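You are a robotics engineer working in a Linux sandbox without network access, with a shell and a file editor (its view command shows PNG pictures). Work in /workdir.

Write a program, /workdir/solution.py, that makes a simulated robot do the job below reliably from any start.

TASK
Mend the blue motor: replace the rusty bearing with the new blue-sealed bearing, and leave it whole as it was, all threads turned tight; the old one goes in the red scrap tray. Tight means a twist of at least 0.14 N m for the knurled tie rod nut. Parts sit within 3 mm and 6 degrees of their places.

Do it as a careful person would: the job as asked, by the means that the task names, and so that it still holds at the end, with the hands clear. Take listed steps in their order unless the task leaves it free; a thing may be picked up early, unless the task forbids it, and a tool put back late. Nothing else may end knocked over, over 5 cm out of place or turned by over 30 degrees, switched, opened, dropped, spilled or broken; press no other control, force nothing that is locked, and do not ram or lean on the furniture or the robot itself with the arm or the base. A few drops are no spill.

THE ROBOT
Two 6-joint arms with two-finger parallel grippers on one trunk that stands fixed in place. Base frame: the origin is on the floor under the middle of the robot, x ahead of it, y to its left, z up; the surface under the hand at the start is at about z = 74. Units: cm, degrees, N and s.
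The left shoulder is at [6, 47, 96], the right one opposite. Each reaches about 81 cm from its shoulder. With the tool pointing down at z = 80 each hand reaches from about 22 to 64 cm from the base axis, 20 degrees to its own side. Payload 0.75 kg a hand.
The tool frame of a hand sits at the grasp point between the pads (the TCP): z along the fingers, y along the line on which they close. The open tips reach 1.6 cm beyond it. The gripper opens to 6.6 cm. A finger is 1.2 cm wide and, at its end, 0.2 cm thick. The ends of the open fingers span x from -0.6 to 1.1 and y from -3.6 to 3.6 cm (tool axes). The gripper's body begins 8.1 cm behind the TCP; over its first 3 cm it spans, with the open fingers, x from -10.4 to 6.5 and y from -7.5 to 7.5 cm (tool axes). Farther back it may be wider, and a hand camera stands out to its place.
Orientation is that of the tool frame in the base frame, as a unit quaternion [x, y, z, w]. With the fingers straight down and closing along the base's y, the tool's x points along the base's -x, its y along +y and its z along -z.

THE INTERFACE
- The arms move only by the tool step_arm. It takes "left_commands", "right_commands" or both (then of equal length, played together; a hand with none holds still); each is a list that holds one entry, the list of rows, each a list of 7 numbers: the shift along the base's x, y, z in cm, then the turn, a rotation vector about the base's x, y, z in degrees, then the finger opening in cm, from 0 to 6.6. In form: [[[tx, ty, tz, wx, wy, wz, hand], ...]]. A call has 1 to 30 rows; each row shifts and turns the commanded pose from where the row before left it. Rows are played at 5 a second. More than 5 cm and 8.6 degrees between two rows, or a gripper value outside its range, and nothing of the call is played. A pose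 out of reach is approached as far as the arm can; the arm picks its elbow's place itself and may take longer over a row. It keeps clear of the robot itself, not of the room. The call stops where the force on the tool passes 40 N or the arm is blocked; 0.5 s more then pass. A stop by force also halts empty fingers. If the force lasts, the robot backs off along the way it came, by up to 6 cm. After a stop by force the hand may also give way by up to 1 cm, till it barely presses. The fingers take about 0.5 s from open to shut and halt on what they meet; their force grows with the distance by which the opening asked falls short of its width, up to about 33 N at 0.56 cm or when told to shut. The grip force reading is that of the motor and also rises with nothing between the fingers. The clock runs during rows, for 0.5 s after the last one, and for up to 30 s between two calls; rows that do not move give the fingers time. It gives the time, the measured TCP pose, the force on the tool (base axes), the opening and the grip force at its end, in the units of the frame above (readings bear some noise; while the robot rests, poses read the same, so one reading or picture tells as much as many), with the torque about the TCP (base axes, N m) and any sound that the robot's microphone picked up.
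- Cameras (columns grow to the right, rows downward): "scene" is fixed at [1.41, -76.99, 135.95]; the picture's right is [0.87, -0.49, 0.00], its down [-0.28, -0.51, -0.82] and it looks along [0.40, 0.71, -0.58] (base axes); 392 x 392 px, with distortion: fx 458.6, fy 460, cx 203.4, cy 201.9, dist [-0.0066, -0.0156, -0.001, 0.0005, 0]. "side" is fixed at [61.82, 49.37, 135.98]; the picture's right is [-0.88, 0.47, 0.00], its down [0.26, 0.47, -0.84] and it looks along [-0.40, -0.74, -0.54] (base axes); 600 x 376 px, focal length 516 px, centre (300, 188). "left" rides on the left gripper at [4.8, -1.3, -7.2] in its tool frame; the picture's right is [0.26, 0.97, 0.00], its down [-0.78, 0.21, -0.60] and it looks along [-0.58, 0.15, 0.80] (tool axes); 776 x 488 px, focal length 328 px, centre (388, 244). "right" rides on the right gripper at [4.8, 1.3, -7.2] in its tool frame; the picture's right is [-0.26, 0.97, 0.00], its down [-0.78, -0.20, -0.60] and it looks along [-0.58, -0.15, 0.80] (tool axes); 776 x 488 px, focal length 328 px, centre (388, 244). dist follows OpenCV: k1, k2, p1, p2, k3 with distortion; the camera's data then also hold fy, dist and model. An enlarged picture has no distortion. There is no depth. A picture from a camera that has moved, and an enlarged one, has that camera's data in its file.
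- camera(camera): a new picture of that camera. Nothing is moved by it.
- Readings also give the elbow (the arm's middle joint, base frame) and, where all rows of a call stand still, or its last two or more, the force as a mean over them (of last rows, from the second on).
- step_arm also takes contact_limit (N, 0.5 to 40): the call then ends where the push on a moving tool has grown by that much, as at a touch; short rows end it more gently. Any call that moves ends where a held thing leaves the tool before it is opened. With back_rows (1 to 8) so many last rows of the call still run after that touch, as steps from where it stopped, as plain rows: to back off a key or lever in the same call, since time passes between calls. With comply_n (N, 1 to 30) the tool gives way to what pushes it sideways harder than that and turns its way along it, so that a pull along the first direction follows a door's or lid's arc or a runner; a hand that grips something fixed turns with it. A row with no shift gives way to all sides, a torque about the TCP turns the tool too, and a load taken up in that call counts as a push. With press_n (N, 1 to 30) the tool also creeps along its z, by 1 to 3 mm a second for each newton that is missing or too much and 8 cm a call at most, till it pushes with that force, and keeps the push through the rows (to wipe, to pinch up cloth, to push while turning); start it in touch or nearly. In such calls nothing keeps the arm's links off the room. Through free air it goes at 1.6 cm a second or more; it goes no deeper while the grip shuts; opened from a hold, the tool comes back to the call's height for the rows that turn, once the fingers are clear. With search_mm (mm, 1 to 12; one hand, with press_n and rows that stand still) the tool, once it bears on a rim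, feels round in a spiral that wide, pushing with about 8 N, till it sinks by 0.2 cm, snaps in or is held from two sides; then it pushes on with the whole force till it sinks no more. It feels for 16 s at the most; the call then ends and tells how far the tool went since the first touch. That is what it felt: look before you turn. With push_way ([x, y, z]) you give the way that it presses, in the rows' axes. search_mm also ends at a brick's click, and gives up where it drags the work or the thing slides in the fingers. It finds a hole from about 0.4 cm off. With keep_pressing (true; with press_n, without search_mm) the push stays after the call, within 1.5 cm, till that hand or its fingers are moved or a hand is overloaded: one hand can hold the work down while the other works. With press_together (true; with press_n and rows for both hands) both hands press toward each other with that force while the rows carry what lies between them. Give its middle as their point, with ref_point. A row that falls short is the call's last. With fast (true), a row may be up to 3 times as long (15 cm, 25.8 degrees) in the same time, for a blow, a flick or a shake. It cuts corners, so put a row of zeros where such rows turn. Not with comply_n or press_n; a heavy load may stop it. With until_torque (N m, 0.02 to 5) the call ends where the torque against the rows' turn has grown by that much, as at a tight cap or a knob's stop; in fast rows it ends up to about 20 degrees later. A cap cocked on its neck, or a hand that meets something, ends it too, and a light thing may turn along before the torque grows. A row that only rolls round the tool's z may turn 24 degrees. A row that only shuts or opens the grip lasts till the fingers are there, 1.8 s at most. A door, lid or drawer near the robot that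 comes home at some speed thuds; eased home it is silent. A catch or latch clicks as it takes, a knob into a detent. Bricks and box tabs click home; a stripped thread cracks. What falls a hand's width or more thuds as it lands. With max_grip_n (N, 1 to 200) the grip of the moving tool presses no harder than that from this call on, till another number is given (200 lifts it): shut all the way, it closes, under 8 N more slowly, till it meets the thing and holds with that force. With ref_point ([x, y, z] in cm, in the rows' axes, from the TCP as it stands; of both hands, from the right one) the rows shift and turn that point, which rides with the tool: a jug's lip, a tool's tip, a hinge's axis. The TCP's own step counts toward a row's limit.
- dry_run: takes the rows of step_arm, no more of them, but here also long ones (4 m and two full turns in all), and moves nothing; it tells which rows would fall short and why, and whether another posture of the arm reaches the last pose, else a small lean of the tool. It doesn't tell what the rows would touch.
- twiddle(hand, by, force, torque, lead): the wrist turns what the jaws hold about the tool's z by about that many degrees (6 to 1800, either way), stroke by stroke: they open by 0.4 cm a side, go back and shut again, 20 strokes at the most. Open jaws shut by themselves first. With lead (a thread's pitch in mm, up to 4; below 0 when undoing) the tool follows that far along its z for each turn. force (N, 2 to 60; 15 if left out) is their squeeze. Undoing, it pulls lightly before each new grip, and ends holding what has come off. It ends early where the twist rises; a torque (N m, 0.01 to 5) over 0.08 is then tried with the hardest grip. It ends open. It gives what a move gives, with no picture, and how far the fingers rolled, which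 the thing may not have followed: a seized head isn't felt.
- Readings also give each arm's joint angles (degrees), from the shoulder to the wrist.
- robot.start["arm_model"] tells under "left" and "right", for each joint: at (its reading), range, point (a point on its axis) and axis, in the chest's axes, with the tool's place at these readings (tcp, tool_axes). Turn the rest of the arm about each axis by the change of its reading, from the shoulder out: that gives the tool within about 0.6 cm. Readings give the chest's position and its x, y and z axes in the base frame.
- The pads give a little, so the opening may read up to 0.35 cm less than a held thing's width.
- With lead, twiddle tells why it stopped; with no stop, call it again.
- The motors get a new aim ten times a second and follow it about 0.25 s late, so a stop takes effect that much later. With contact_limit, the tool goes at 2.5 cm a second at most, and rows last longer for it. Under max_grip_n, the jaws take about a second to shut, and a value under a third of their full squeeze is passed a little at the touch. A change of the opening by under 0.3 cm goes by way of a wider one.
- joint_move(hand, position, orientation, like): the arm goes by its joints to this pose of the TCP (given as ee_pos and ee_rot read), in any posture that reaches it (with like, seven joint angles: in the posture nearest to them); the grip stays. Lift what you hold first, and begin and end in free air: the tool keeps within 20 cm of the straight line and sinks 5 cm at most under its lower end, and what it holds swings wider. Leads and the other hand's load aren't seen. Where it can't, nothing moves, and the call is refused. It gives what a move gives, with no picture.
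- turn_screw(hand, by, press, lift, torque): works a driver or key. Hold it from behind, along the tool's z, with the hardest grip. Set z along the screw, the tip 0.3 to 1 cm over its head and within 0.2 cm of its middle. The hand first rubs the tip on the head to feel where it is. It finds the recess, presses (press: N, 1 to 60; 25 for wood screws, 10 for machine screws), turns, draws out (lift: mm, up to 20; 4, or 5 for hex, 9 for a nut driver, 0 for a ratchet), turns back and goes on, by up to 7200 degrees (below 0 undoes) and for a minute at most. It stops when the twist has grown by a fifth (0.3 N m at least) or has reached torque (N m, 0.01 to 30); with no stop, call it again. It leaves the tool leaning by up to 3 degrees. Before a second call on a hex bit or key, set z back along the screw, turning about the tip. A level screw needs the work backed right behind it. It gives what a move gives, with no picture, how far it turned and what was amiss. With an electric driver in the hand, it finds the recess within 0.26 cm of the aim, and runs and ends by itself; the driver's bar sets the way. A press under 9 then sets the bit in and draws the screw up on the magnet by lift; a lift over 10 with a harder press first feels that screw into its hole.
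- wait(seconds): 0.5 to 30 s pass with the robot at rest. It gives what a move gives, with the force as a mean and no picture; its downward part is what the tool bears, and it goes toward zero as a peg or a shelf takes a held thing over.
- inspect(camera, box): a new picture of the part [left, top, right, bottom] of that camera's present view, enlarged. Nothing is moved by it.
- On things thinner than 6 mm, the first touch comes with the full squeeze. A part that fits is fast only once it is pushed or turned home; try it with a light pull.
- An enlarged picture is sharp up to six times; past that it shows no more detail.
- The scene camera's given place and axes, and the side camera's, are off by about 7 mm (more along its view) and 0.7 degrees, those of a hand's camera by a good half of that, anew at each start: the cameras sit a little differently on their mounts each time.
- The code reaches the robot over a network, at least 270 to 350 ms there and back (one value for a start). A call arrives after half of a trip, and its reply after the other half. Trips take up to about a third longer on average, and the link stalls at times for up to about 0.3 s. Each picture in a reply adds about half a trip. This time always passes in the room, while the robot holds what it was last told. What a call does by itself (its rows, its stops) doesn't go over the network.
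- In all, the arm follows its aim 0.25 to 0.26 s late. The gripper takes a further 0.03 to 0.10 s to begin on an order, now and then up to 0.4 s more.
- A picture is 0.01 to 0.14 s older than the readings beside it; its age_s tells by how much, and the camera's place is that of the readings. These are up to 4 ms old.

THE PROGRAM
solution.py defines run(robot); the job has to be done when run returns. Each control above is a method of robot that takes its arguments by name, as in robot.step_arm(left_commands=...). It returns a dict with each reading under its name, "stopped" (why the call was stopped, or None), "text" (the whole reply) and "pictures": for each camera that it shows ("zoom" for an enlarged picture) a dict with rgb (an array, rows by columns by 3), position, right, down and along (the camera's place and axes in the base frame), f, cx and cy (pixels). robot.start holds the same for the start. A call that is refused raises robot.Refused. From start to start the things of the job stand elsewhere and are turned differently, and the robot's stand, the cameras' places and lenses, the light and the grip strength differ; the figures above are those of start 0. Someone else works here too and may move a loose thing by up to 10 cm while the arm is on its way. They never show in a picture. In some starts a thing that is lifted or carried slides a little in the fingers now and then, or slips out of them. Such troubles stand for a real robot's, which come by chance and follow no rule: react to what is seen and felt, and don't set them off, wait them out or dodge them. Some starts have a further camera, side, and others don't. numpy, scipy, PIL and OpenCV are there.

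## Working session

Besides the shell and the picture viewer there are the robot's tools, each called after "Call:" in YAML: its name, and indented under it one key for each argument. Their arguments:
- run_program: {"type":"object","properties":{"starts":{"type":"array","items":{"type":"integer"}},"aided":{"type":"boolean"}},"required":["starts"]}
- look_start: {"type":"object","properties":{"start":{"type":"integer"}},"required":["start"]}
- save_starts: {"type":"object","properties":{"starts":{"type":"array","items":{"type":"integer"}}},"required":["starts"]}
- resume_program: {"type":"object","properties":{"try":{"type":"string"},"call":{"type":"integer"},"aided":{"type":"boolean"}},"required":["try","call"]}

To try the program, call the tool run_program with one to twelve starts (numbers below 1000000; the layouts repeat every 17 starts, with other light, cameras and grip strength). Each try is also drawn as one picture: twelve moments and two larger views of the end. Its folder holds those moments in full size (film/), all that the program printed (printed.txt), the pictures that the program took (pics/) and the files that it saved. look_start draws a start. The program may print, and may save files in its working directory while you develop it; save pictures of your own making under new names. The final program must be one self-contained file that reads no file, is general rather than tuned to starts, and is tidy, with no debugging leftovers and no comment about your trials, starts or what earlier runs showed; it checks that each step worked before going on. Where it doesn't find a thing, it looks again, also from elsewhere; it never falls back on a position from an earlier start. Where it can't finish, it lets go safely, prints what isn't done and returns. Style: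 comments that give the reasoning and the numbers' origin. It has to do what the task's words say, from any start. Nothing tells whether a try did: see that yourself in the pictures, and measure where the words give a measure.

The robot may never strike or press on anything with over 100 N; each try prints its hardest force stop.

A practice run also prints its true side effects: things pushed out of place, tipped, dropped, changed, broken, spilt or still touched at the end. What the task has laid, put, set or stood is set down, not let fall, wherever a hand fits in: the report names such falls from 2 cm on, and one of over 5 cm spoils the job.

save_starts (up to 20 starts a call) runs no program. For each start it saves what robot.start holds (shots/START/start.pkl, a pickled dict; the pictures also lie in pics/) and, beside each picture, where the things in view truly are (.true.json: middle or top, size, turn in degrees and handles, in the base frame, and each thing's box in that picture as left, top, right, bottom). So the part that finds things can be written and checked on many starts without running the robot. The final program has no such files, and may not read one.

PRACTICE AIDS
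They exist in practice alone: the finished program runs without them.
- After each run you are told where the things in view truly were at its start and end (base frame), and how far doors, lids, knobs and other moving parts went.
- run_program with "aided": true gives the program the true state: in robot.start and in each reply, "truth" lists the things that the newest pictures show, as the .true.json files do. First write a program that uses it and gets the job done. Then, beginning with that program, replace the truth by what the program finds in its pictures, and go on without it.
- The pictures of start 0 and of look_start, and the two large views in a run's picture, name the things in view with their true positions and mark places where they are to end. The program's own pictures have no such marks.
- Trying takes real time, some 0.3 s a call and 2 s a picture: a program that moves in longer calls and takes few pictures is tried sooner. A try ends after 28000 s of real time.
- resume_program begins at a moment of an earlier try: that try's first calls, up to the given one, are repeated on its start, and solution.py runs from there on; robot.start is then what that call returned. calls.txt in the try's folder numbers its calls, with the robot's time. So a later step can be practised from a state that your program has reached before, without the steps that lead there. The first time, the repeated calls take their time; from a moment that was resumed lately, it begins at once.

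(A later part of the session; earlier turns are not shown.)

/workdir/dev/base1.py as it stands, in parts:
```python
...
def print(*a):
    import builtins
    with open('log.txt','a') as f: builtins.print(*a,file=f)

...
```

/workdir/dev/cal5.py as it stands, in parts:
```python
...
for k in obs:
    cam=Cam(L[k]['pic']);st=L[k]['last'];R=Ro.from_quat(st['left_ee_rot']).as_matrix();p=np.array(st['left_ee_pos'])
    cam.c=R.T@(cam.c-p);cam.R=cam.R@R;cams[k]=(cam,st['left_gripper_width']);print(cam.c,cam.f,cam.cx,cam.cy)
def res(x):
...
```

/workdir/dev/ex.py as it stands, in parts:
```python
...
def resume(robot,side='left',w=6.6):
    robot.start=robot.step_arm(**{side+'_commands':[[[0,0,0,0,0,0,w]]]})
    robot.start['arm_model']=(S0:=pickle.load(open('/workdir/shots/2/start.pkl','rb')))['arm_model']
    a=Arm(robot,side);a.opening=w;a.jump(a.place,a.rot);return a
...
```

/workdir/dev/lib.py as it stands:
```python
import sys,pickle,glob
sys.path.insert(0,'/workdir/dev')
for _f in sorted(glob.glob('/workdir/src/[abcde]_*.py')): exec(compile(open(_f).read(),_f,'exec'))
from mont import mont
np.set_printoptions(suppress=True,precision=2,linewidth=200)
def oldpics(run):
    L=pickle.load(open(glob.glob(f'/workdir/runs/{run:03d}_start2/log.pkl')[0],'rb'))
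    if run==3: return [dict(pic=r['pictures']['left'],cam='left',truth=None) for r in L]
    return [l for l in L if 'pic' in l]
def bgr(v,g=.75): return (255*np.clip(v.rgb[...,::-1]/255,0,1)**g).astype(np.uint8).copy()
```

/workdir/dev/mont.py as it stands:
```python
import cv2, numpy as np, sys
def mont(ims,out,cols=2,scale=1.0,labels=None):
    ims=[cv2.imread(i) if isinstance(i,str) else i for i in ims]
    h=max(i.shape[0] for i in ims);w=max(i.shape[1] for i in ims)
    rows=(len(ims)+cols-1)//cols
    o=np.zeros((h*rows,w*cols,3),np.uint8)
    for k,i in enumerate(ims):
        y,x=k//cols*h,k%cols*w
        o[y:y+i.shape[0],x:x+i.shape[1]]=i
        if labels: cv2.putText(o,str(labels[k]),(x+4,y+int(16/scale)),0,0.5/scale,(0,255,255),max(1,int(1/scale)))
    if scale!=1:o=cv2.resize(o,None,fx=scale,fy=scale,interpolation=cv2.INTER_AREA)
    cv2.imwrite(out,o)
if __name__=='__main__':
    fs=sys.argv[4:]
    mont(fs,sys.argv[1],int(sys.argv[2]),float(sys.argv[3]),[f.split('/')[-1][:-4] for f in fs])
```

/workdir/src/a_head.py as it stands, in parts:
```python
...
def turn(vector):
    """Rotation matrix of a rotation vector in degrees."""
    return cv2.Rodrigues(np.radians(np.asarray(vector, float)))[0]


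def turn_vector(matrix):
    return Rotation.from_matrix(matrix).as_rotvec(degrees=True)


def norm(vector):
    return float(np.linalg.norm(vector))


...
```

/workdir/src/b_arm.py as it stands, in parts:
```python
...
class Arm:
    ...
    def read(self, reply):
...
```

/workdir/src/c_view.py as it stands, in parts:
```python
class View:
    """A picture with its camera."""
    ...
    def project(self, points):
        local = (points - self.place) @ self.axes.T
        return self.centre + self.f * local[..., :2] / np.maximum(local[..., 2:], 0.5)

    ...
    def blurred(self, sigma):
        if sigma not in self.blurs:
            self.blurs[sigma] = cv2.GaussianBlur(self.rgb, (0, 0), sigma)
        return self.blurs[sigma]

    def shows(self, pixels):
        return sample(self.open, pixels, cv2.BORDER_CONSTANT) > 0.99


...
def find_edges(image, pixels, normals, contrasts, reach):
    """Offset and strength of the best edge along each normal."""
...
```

View /tmp/m.png

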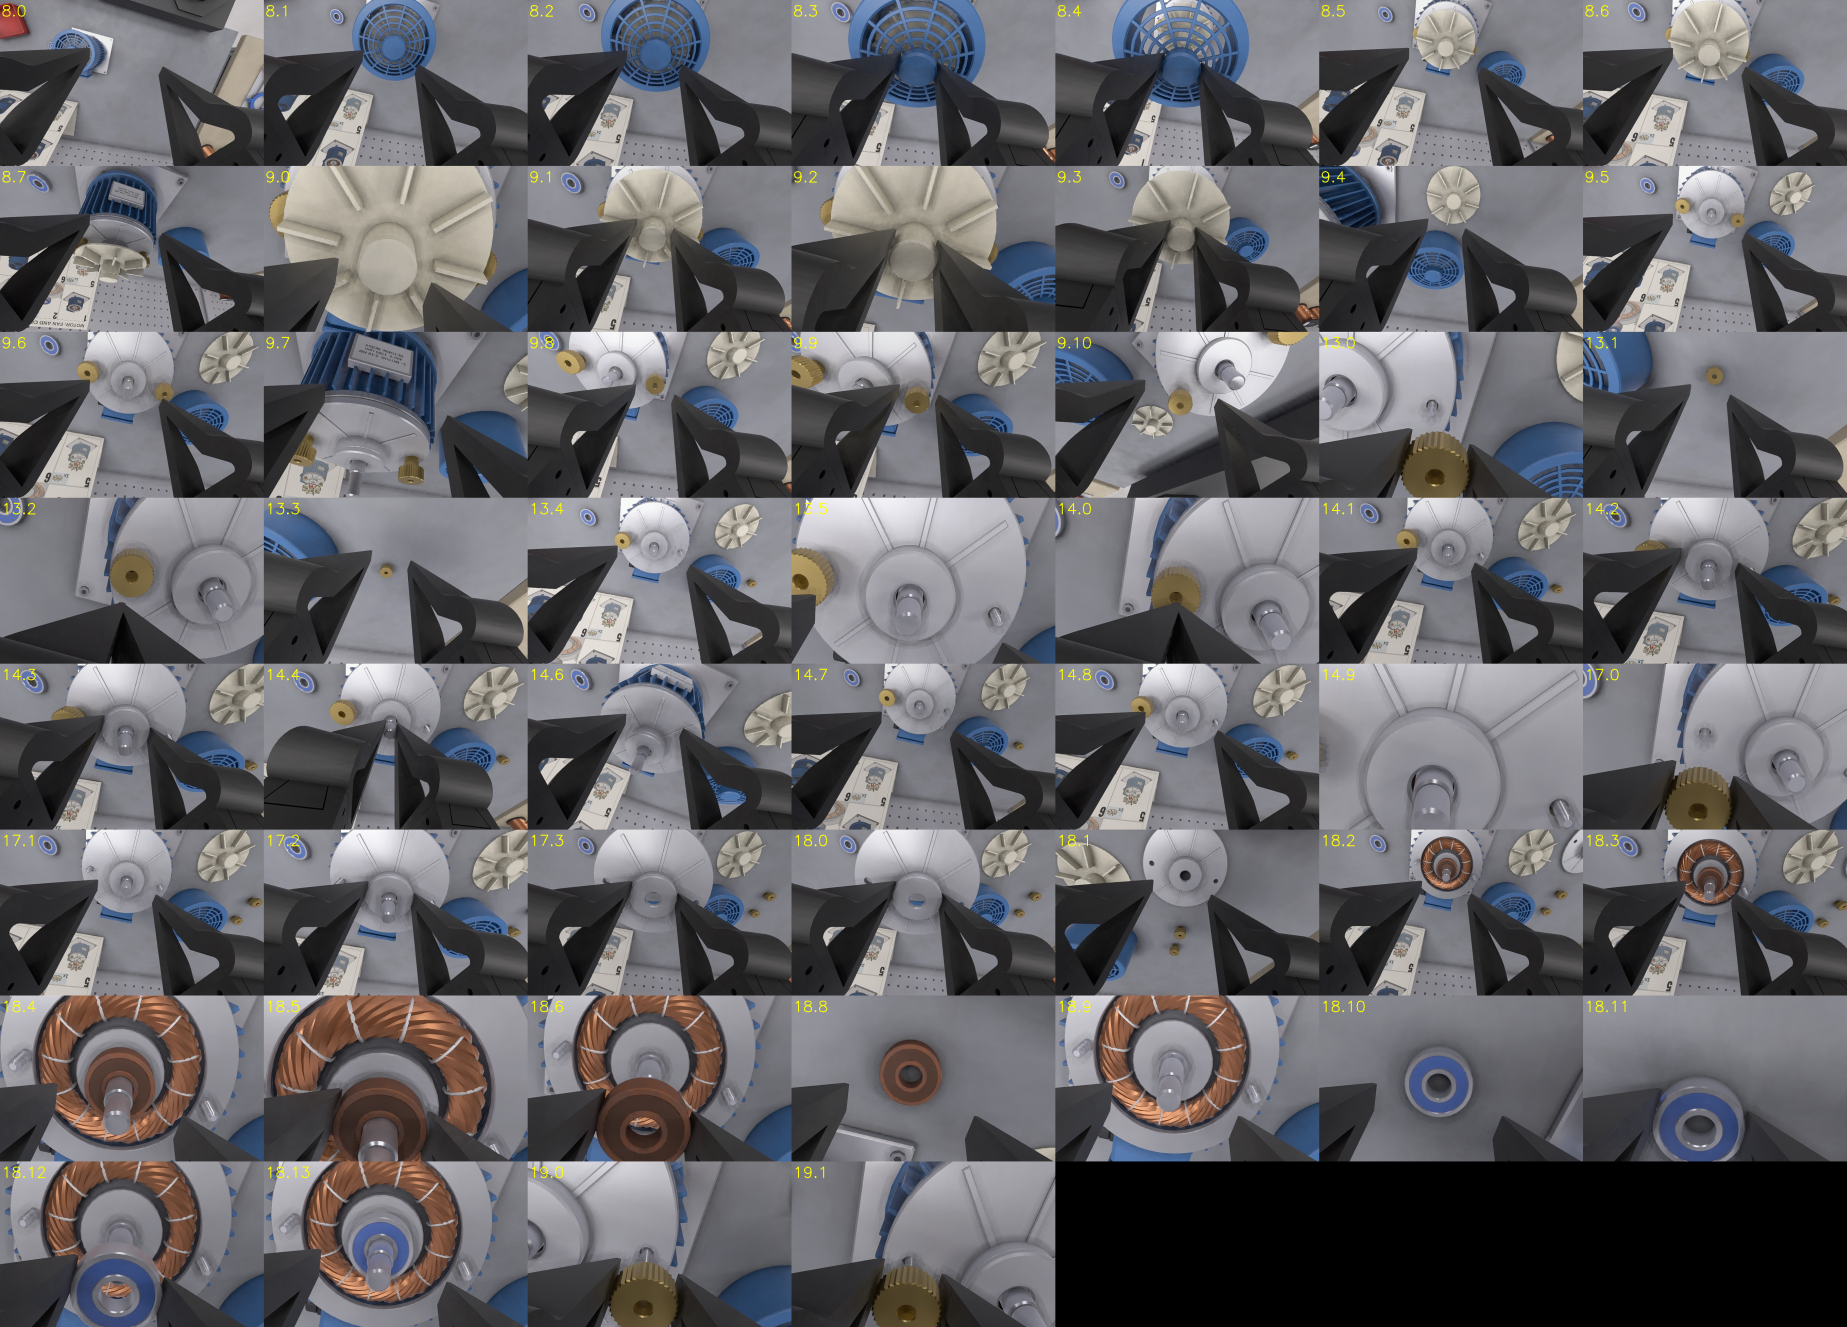

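```bash
cd /workdir && cat > src/d_fit.py <<'EOF'
class Pose:
    """Where a part is: the middle of its foot, and its axes."""

    def __init__(self, place, rot=np.eye(3), quality=1.0):
        self.place, self.rot, self.quality = np.array(place, float), rot, quality

    def at(self, points):
        return points @ self.rot.T + self.place

    def tilt(self):
        return float(np.degrees(np.arccos(np.clip(self.rot[2, 2], -1.0, 1.0))))


ANY = np.zeros(3)


def ring(radius, height, contrast=ANY, count=48, middle=(0.0, 0.0)):
    """A level circular edge; contrast is the change of colour across it, going outward."""
    angles = (np.arange(count) + 0.25) * 2 * np.pi / count
    out = np.c_[np.cos(angles), np.sin(angles), np.zeros(count)]
    return np.c_[out * radius + [*middle, height], np.cross(UP, out), out, np.tile(contrast, (count, 1))]


def line(start, end, out, contrast=ANY, count=6):
    """A straight edge; contrast is the change of colour across it, going the way of out."""
    start, end = np.array(start, float), np.array(end, float)
    rest = np.r_[(end - start) / norm(end - start), out, contrast]
    return np.c_[np.linspace(start, end, count), np.tile(rest, (count, 1))]


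def spun(edges, angles):
    """Copies of edges, turned about the part's axis."""
    return np.vstack([np.c_[(edges[:, :9].reshape(-1, 3) @ turn(UP * angle).T).reshape(-1, 9), edges[:, 9:]]
                      for angle in angles])


def hidden(points, eye, solids):
    """Which points lie behind one of the upright cylinders (radius, foot, top) on the part's axis."""
    behind = np.zeros(len(points), bool)
    way = eye - points
    for radius, foot, top in solids:
        ends = np.sort((np.array([foot + 0.02, top - 0.02]) - points[:, 2:]) / way[:, 2:], axis=1).clip(0.0, 1.0)
        nearest = -np.sum(points[:, :2] * way[:, :2], axis=1) / np.sum(way[:, :2] ** 2, axis=1)
        nearest = points[:, :2] + way[:, :2] * nearest.clip(ends[:, 0], ends[:, 1])[:, None]
        behind |= (ends[:, 1] > ends[:, 0]) & (np.linalg.norm(nearest, axis=1) < radius)
    return behind


def edges_in_view(view, edges, solids, pose):
    """The edge points that the picture should show: place, pixel, normal in the picture, contrast."""
    points = pose.at(edges[:, :3])
    pixels = view.project(points)
    along = view.project(points + 0.01 * edges[:, 3:6] @ pose.rot.T) - pixels
    out = view.project(points + 0.01 * edges[:, 6:9] @ pose.rot.T) - pixels
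    normals = along[:, ::-1] * [1.0, -1.0] / np.maximum(np.linalg.norm(along, axis=1), 1e-9)[:, None]
    normals *= np.sign(np.sum(normals * out, axis=1))[:, None]
    seen = view.shows(pixels) & ~hidden(edges[:, :3], (view.place - pose.place) @ pose.rot, solids)
    return points[seen], pixels[seen], normals[seen], edges[seen, 9:]


def fit_edges(view, edges, solids, guess, tilt_doubt, yaw_doubt=5.0, reaches=(0.25, 0.2, 0.14, 0.1, 0.07, 0.06)):
    """Pull a model's edges onto the picture's. The quality is the share of them that met one."""
    pose = Pose(guess.place, guess.rot, 0.0)
    scale = view.f / max((pose.at(edges[:, :3].mean(axis=0)) - view.place) @ view.axes[2], 3.0)
    image = view.blurred(0.8 if scale < 50 else 1.3)
    noise = max(0.5, 0.012 * scale)
    doubts = np.array([1.0, 1.0, 1.0, tilt_doubt, tilt_doubt, yaw_doubt])
    for reach in reaches:
        points, pixels, normals, contrasts = edges_in_view(view, edges, solids, pose)
        if len(points) < 20:
            return Pose(pose.place, pose.rot, 0.0)
        offsets, strengths = find_edges(image, pixels, normals, contrasts, max(2.0, reach * scale))
        depths = (points - view.place) @ view.axes[2]
        sideways = np.sum(normals * (pixels - view.centre), axis=1) / view.f
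        slopes = np.c_[normals, -sideways] @ view.axes * (view.f / depths)[:, None]
        jacobian = np.c_[slopes, np.radians(np.cross(points - pose.place, slopes))]
        drift = np.r_[pose.place - guess.place, turn_vector(pose.rot @ guess.rot.T)]
        step = np.zeros(6)
        for width in np.geomspace(max(noise, 0.4 * reach * scale), max(noise, 0.12 * reach * scale), 5):
            weights = np.clip(strengths / CLEAR_EDGE, 0.0, 1.0) / (1 + ((offsets - jacobian @ step) / width) ** 2) ** 2
            weights *= 30.0 / len(points) / noise ** 2
            step = np.linalg.solve(jacobian.T @ (jacobian * weights[:, None]) + np.diag(doubts ** -2),
                                   jacobian.T @ (weights * offsets) - drift / doubts ** 2)
        met = (np.abs(offsets - jacobian @ step) < 1.6 * noise) & (strengths > 0.4 * CLEAR_EDGE)
        pose = Pose(pose.place + step[:3], turn(step[3:]) @ pose.rot, met.sum() / max(len(met), 0.3 * len(edges)))
    return pose


CLEAR_EDGE = 5.0
EOF
cat >> dev/lib.py <<'EOF'
CAM0=np.array([4.84,-1.32,-7.26])
_st=pickle.load(open('/workdir/shots/2/start.pkl','rb'));_v=View(_st['pictures']['left']);_R=Rotation.from_quat(_st['left_ee_rot']).as_matrix()
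CP=_R.T@(_v.place-_st['left_ee_pos']);CA=_v.axes@_R
E2=turn([2,-1.5,-.9]).T
def view2(l,off=(.1,.59,-.37),E=E2):
    v=View(l['pic']);R=Rotation.from_matrix(v.axes.T@CA).as_matrix();t=v.place-R@CP
    v.place=t+E@R@(CP+off);v.axes=v.axes@E.T;v.tcp=t;v.tool=E@R
    w=l['last']['left_gripper_width'] if 'last' in l else 6.6
    m=np.ones(v.open.shape,np.uint8)
    for sg in(-1,1):
        P=np.array([[x,sg*(w/2+y),z] for x,y,z in[(.9,-.03,1.66),(-.17,-.03,1.66),(.9,.28,1.66),(-.17,.28,1.66),(1.9,.3,-3),(-1.75,.3,-3),(1.9,2.3,-3),(-1.75,2.3,-3)]])
        cv2.fillConvexPoly(m,cv2.convexHull(v.project(P@v.tool.T+t).astype(np.int32)),0)
    v.open=m.astype(np.float32);return v
def overlay(v,edges,solids,pose,crop=True,size=620):
    im=bgr(v);_,u,n,_=edges_in_view(v,edges,solids,pose)
    allu=v.project(pose.at(edges[:,:3]));c=(allu.min(0)+allu.max(0))/2;h=(allu.max(0)-allu.min(0)).max()*.56
    k=size/2/h;M=np.array([[k,0,size/2-k*c[0]+k*.5-.5],[0,k,size/2-k*c[1]+k*.5-.5]])
    im=cv2.warpAffine(im,M,(size,size),flags=cv2.INTER_CUBIC)
    for p in u:cv2.circle(im,tuple(int(round(x*8)) for x in((p-c)*k+size/2-.5)),8,(0,0,255),-1,cv2.LINE_AA,3)
    return im
def bundle(views,poses,rings,solids,sig=.12,tilt=.6,fix={},reaches=(.15,.12,.1,.08,.06,.05)):
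    rings=[list(r) for r in rings];home=poses;poses=list(poses)
    sigs=np.broadcast_to(sig,len(views))
    mk=lambda:np.vstack([ring(r,z,c,72) for r,z,c in rings])
    for it,reach in enumerate(reaches):
        A=[];b=[];K=len(rings);N=2*K+5*len(views);stats=np.zeros((K,2))
        for i,v in enumerate(views):
            if it==0:poses[i]=fit_edges(v,mk(),solids,poses[i],tilt)
            p=poses[i];sc=v.f/((p.place-v.place)@v.axes[2])
            for k,(r,z,c) in enumerate(rings):
                P,u,n,C=edges_in_view(v,ring(r,z,c,72),solids,p)
                if not len(P):continue
                d,s=find_edges(v.blurred(.8 if sc<50 else 1.3),u,n,C,max(2,reach*sc))
                g=np.c_[n,-np.sum(n*(u-v.centre),1)/v.f]@v.axes*(v.f/((P-v.place)@v.axes[2]))[:,None]
                L=(P-p.place)@p.rot;L[:,2]=0;out=(L/np.linalg.norm(L,axis=1)[:,None])@p.rot.T
                J=np.zeros((len(P),N));J[:,2*k]=np.sum(g*out,1);J[:,2*k+1]=g@p.rot[:,2]
                J[:,2*K+5*i:2*K+5*i+5]=np.c_[g,np.radians(np.cross(P-p.place,g))[:,:2]]
                ns=max(.5,.012*sc);w=np.clip(s/5,0,1)/(1+(d/max(ns,reach*sc*.3))**2)/ns*.4
                A.append(J*w[:,None]);b.append(d*w);stats[k]+=[len(d),((np.abs(d)<1.6*ns)&(s>2)).sum()]
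            J=np.zeros((5,N));w=1/np.r_[[sigs[i]]*3,tilt,tilt];J[:,2*K+5*i:2*K+5*i+5]=np.diag(w)
            A.append(J);b.append(-w*np.r_[p.place-home[i].place,turn_vector(p.rot)[:2]])
        J=np.zeros((2*K,N));J[:,:2*K]=np.eye(2*K)*3
        for k in fix:J[k,k]=1e3
        A.append(J);b.append(np.zeros(2*K))
        x=np.linalg.lstsq(np.vstack(A),np.concatenate(b),rcond=None)[0]
        for k in range(K):rings[k][0]+=x[2*k];rings[k][1]+=x[2*k+1]
        for i,p in enumerate(poses):y=x[2*K+5*i:2*K+5*i+5];poses[i]=Pose(p.place+y[:3],turn([*y[3:],0])@p.rot)
    for (r,z,c),s in zip(rings,stats):print('  ring %.3f %.3f'%(r,z),'n',int(s[0]),'met %.2f'%(s[1]/max(s[0],1)))
    for p,h in zip(poses,home):print('  pose',p.place-h.place,turn_vector(p.rot)[:2])
    return mk(),poses
BLUE=np.array([-.7,0,.7]);BRIGHT=np.ones(3)/3**.5;BRASS=np.array([.55,.25,-.8])
OFF=np.array([.15,0,-.15])
EOF
python3 - <<'EOF'
exec(open('/workdir/dev/lib.py').read())
P8,P9,P13,P17,P18=[oldpics(r) for r in(8,9,13,17,18)]
ims=[]
for l,c,h in[(P8[2],(37,15,89.8),7),(P9[0],(37,15,88),5.5),(P18[1],(26.9,45.2,75),6.2),(P9[7],(37,15,85.5),7),(P8[7],(37,15,87),7),(P13[0],(36.5,19.8,92),2)]:
    v=view2(l);c=np.array(c)+OFF
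    ims.append(overlay(v,ring(h/1.12,0,count=4)[:, :],[],Pose(c)))
mont(ims,'/tmp/m.png',3,1)
EOF
```

```text
(no output)
```

View /tmp/m.png

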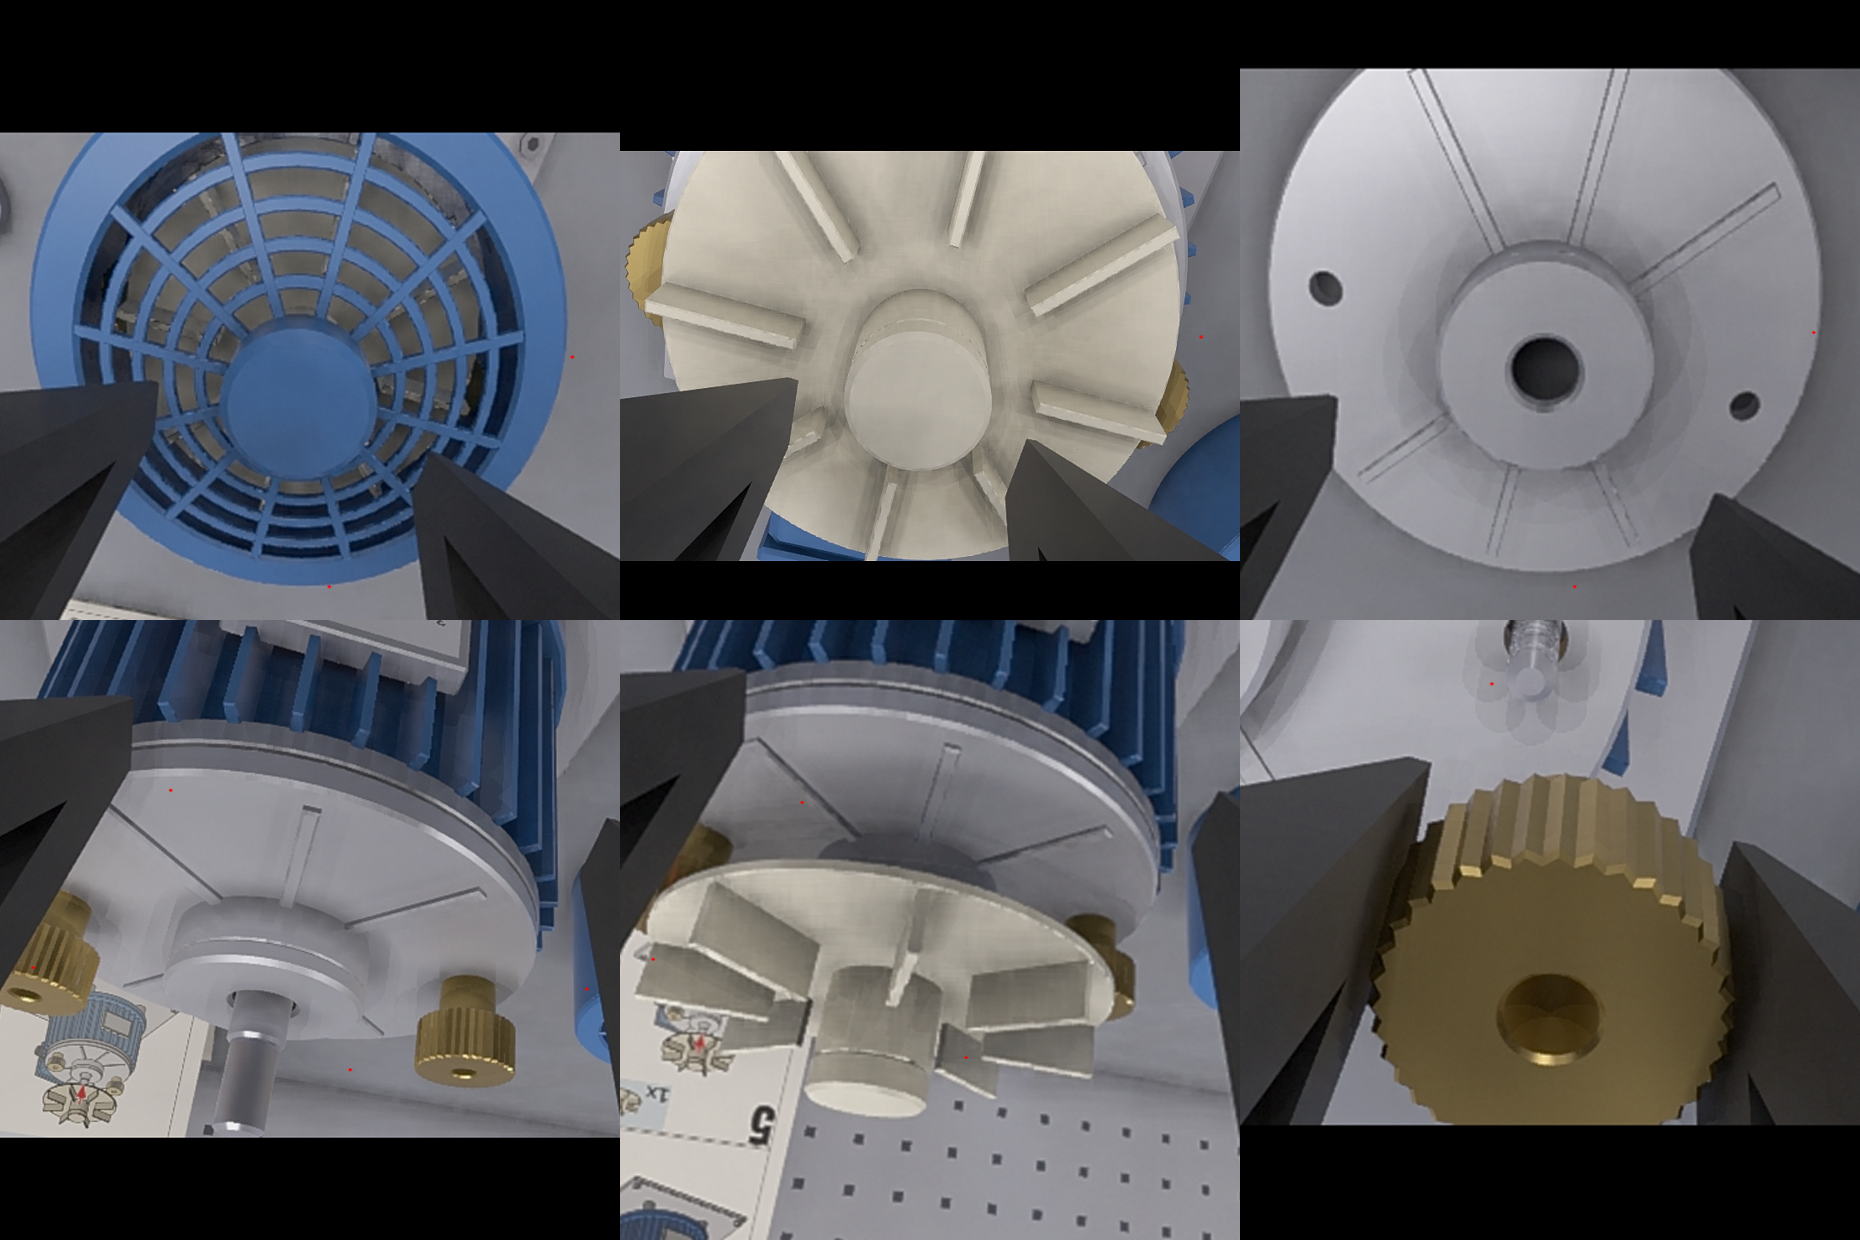

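```bash
cd /workdir && python3 - <<'EOF'
import re
s=open('src/d_fit.py').read()
s=s.replace('''def ring(radius, height, contrast=ANY, count=48, middle=(0.0, 0.0)):''','''def ring(radius, height, contrast=ANY, half=BOTH, count=48, middle=(0.0, 0.0)):''')
s=s.replace('''np.tile(contrast, (count, 1))]''','''np.tile([*contrast, half], (count, 1))]''')
s=s.replace('''def line(start, end, out, contrast=ANY, count=6):''','''def line(start, end, out, contrast=ANY, half=BOTH, count=6):''')
s=s.replace('''out, contrast]\n''','''out, contrast, half]\n''')
s=s.replace('''ANY = np.zeros(3)\n''','''ANY = np.zeros(3)\nNEAR, FAR, BOTH = 1, -1, 0\n''')
s=s.replace('''    seen = view.shows(pixels) & ~hidden(edges[:, :3], (view.place - pose.place) @ pose.rot, solids)
    return points[seen], pixels[seen], normals[seen], edges[seen, 9:]''','''    eye = (view.place - pose.place) @ pose.rot
    facing = np.sum((eye - edges[:, :3]) * edges[:, 6:9], axis=1) * edges[:, 12] >= 0
    seen = facing & view.shows(pixels) & ~hidden(edges[:, :3], eye, solids)
    return points[seen], pixels[seen], normals[seen], edges[seen, 9:12]''')
open('src/d_fit.py','w').write(s)
s=open('dev/lib.py').read()
s=s.replace('ring(r,z,c,72) for r,z,c in rings','ring(r,z,c,h,72) for r,z,c,h in rings').replace('for k,(r,z,c) in enumerate','for k,(r,z,c,h) in enumerate').replace('ring(r,z,c,72)','ring(r,z,c,h,72)').replace('for (r,z,c),s in zip','for (r,z,c,h),s in zip')
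open('dev/lib.py','w').write(s)
EOF
cat > dev/mod1.py <<'EOF'
exec(open('/workdir/dev/lib.py').read())
P3,P8,P9,P13,P14,P17,P18,P19=[oldpics(r) for r in(3,8,9,13,14,17,18,19)]
ims=[]
def go(name,ls,ps,rings,solids,show,**k):
    print(name);V=[view2(l) for l in ls]
    e,poses=bundle(V,[Pose(np.array(p)+OFF) for p in ps],rings,solids,**k)
    for i in show:ims.append(overlay(V[i],e,solids,poses[i]))
    return V,poses
B=np.array([-.55,0,.83])
ls=[P3[i] for i in(0,2,3,4,5,6,7,8,20,21,22,23)]+P8[1:4]
rings=[(6.15,6.25,-B,FAR),(6.15,6.25,-B,NEAR),(5.1,6.3,B,NEAR)]
for r in(2.37,3.08,3.8,4.51):rings+=[(r-.1,6.3,B,NEAR),(r+.1,6.3,-B,FAR)]
rings+=[(1.62,7.8,ANY,BOTH)]
rings.pop(1)
go('cowl',ls,[(37,15,83.6)]*len(ls),rings,[(1.62,6.3,7.8)],[3,13],sig=.2)
ls=P8[5:8]+P9[0:3]+[P9[4],P13[4],P18[3]]
go('fan',ls,[(37,15,86.9)]*6+[(31.7,33.3,74)]*3,[(4.7,.15,-BRASS,FAR),(4.7,0,-BRASS,NEAR),(1.1,2.7,ANY,BOTH)],[(1.1,0,2.7)],[1,3],sig=.15)
ls=[P13[4],P13[5],P13[2],P17[0],P17[1],P17[2],P14[9],P9[7],P18[1],P9[6]]
go('shield',ls,[(37,15,84)]*8+[(26.9,45.2,74),(37,15,84)],[(5.5,.55,ANY,FAR),(5.5,.0,ANY,NEAR),(2.05,2,ANY,FAR),(2.0,2,ANY,NEAR),(.7,2,BRIGHT,NEAR),(.7,2,BRIGHT,FAR)],[(2.0,0,2),(.52,2,5)],[1,8],sig=.12)
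ls=[P18[i] for i in(8,4,5,6)]
go('rusty',ls,[(24.9,22,74),(37,15,84.4),(37,15,84.4),(36.9,14.9,90.4)],[(1.55,.97,-BRASS,FAR),(1.55,0,-BRASS,NEAR),(1.36,1,BRIGHT,BOTH),(.77,1,-BRIGHT,BOTH),(.6,1,BRIGHT,BOTH)],[],[0],sig=.12)
ls=[P18[i] for i in(10,11,12,13)]
go('new',ls,[(38.3,0.1,74),(38.3,0,74),(37,15,89.5),(37,15,84.4)],[(1.55,.97,ANY,FAR),(1.36,1,-BLUE,BOTH),(.77,1,BLUE,BOTH),(.6,1,ANY,NEAR)],[],[0],sig=.12)
ls=[P13[2],P13[0],P17[0],P13[1],P9[6],P9[8],P9[7]]
go('nut',ls,[(37,10.5,85.05),(36.5,19.8,90.65),(37,10.5,90.85),(43.9,47.4,74),(37,10.5,84.6),(37,19.5,84.6),(37,19.5,84.6)],[(1.0,2.1,-BRASS,FAR),(1.02,1.0,-BRASS,NEAR),(.3,2.1,ANY,BOTH)],[],[0,1],sig=.12)
ls=[P18[i] for i in(2,3,4,6,9,13)]
go('housing',ls,[(37,15,84)]*6,[(5.5,0,ANY,FAR),(4.05,0,BRIGHT,NEAR),(4.05,0,BRIGHT,FAR),(2.0,0,-BRIGHT,BOTH),(.45,5,ANY,BOTH)],[(.5,0,5)],[2,4],sig=.12)
mont(ims,'/tmp/m.png',4,.78)
EOF
python3 dev/mod1.py
```

```text
cowl
  ring 6.001 6.436 n 713 met 0.89
  ring 4.971 6.181 n 131 met 0.83
  ring 2.213 6.472 n 382 met 0.95
  ring 2.438 6.480 n 569 met 0.85
  ring 2.905 6.458 n 334 met 0.95
  ring 3.125 6.516 n 644 met 0.94
  ring 3.601 6.463 n 287 met 0.97
  ring 3.823 6.524 n 680 met 0.96
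  ring 4.294 6.441 n 230 met 0.97
  ring 4.520 6.524 n 749 met 0.97
  ring 1.571 8.093 n 989 met 0.43
  pose [ 0.11 -0.04  0.09] [ 0.07 -0.09]
  pose [ 0.09 -0.01  0.06] [-0.01 -0.3 ]
  pose [ 0.02 -0.02 -0.  ] [0.01 0.01]
  pose [-0.03  0.   -0.04] [-0.05 -0.31]
  pose [ 0.03 -0.02 -0.04] [-0.2  -0.27]
  pose [ 0.03 -0.06 -0.04] [-0.27 -0.18]
  pose [-0.04 -0.05  0.02] [-0.06 -0.02]
  pose [-0.04 -0.08 -0.02] [-0.12 -0.24]
  pose [-0.02 -0.14 -0.08] [-0.08 -0.2 ]
  pose [0.06 0.02 0.09] [-0.05 -0.24]
  pose [-0.04  0.03 -0.05] [0.01 0.02]
  pose [ 0.08 -0.1   0.06] [-0.1  -0.27]
  pose [-0.   -0.03 -0.01] [ 0.04 -0.05]
  pose [-0.01 -0.03 -0.02] [-0.05 -0.39]
  pose [-0.02 -0.03 -0.01] [-0.08 -0.35]
fan
  ring 4.790 0.253 n 431 met 0.73
  ring 4.793 0.128 n 118 met 0.80
  ring 1.117 2.707 n 629 met 0.58
  pose [ 0.06 -0.03  0.03] [-0.07 -0.27]
  pose [-0.   -0.01  0.01] [-0.18 -0.28]
  pose [-0.02 -0.01  0.11] [ 0.1  -0.08]
  pose [-0.02 -0.02 -0.03] [-0.42 -0.2 ]
  pose [-0.05 -0.   -0.02] [ 0.08 -0.12]
  pose [-0.05 -0.   -0.03] [-0.17 -0.22]
  pose [-0.08  0.08  0.12] [-0.12  0.22]
  pose [ 0.27 -0.05 -0.08] [-0.01 -0.38]
  pose [ 0.27 -0.01 -0.12] [-0.2 -0.5]
shield
  ring 5.599 0.570 n 361 met 0.65
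  ring 5.632 -0.019 n 41 met 0.59
  ring 2.074 1.941 n 347 met 0.71
  ring 2.080 1.956 n 275 met 0.59
  ring 0.758 2.009 n 329 met 0.67
  ring 0.723 1.970 n 0 met 0.00
  pose [-0.   -0.01  0.01] [ 0.05 -0.38]
  pose [ 0.    0.06 -0.01] [-0.82  0.09]
  pose [-0.04 -0.14  0.09] [-0.12 -0.36]
  pose [ 0.04 -0.09  0.04] [ 0.08 -0.25]
  pose [-0.   -0.    0.04] [-0.06 -0.5 ]
  pose [ 0.02  0.04 -0.02] [0.4 0.1]
  pose [ 0.05  0.04 -0.13] [-0.22 -0.01]
  pose [ 0.1  -0.18  0.07] [0.34 0.46]
  pose [-0.17  0.04 -0.14] [-0.19  0.26]
  pose [-0.04 -0.02  0.04] [-0.07 -0.53]
rusty
  ring 1.607 0.841 n 111 met 0.72
  ring 1.594 -0.121 n 110 met 0.89
  ring 1.408 0.871 n 248 met 0.80
  ring 0.836 0.812 n 288 met 0.68
  ring 0.620 0.799 n 288 met 0.63
  pose [ 0.06 -0.04 -0.03] [-0.19  0.11]
  pose [-0.01  0.03 -0.  ] [-0.02 -0.21]
  pose [-0.07 -0.   -0.01] [-0.11 -0.04]
  pose [-0.02  0.02  0.04] [-0.32 -0.29]
new
  ring 1.600 0.795 n 117 met 0.89
  ring 1.375 0.749 n 270 met 0.96
  ring 0.846 0.755 n 288 met 0.93
  ring 0.601 0.761 n 135 met 0.87
  pose [ 0.02 -0.06 -0.06] [-0.13 -0.18]
  pose [-0.04  0.05 -0.02] [-0.25 -0.5 ]
  pose [-0.03  0.04  0.03] [-0.35 -0.56]
  pose [ 0.04 -0.04  0.06] [ 0.01 -0.24]
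nut
  ring 1.079 1.934 n 211 met 0.78
  ring 1.075 0.912 n 206 met 0.74
  ring 0.315 1.975 n 504 met 0.70
  pose [ 0.03 -0.05 -0.05] [-0.01 -0.29]
  pose [0.   0.05 0.09] [0.06 0.16]
  pose [-0.02 -0.04 -0.  ] [-0.03  0.11]
  pose [-0.29 -0.05  0.01] [-0.   -0.12]
  pose [ 0.   -0.05 -0.06] [ 0.01 -0.16]
  pose [ 0.03  0.04 -0.04] [ 0.01 -0.04]
  pose [ 0.05 -0.11  0.05] [0.09 0.05]
housing
  ring 5.663 0.006 n 245 met 0.87
  ring 4.228 -0.178 n 30 met 0.90
  ring 4.224 -0.110 n 311 met 0.82
  ring 2.189 -0.370 n 385 met 0.81
  ring 0.476 4.976 n 0 met 0.00
  pose [ 0.05 -0.01  0.03] [-0.03 -0.06]
  pose [-0.02  0.    0.  ] [-0.06 -0.17]
  pose [-0.03 -0.    0.  ] [-0.1  -0.43]
  pose [ 0.   -0.03 -0.01] [-0.11 -0.15]
  pose [-0.01  0.01 -0.02] [-0.11 -0.46]
  pose [ 0.02 -0.02 -0.01] [-0.36 -0.11]
```

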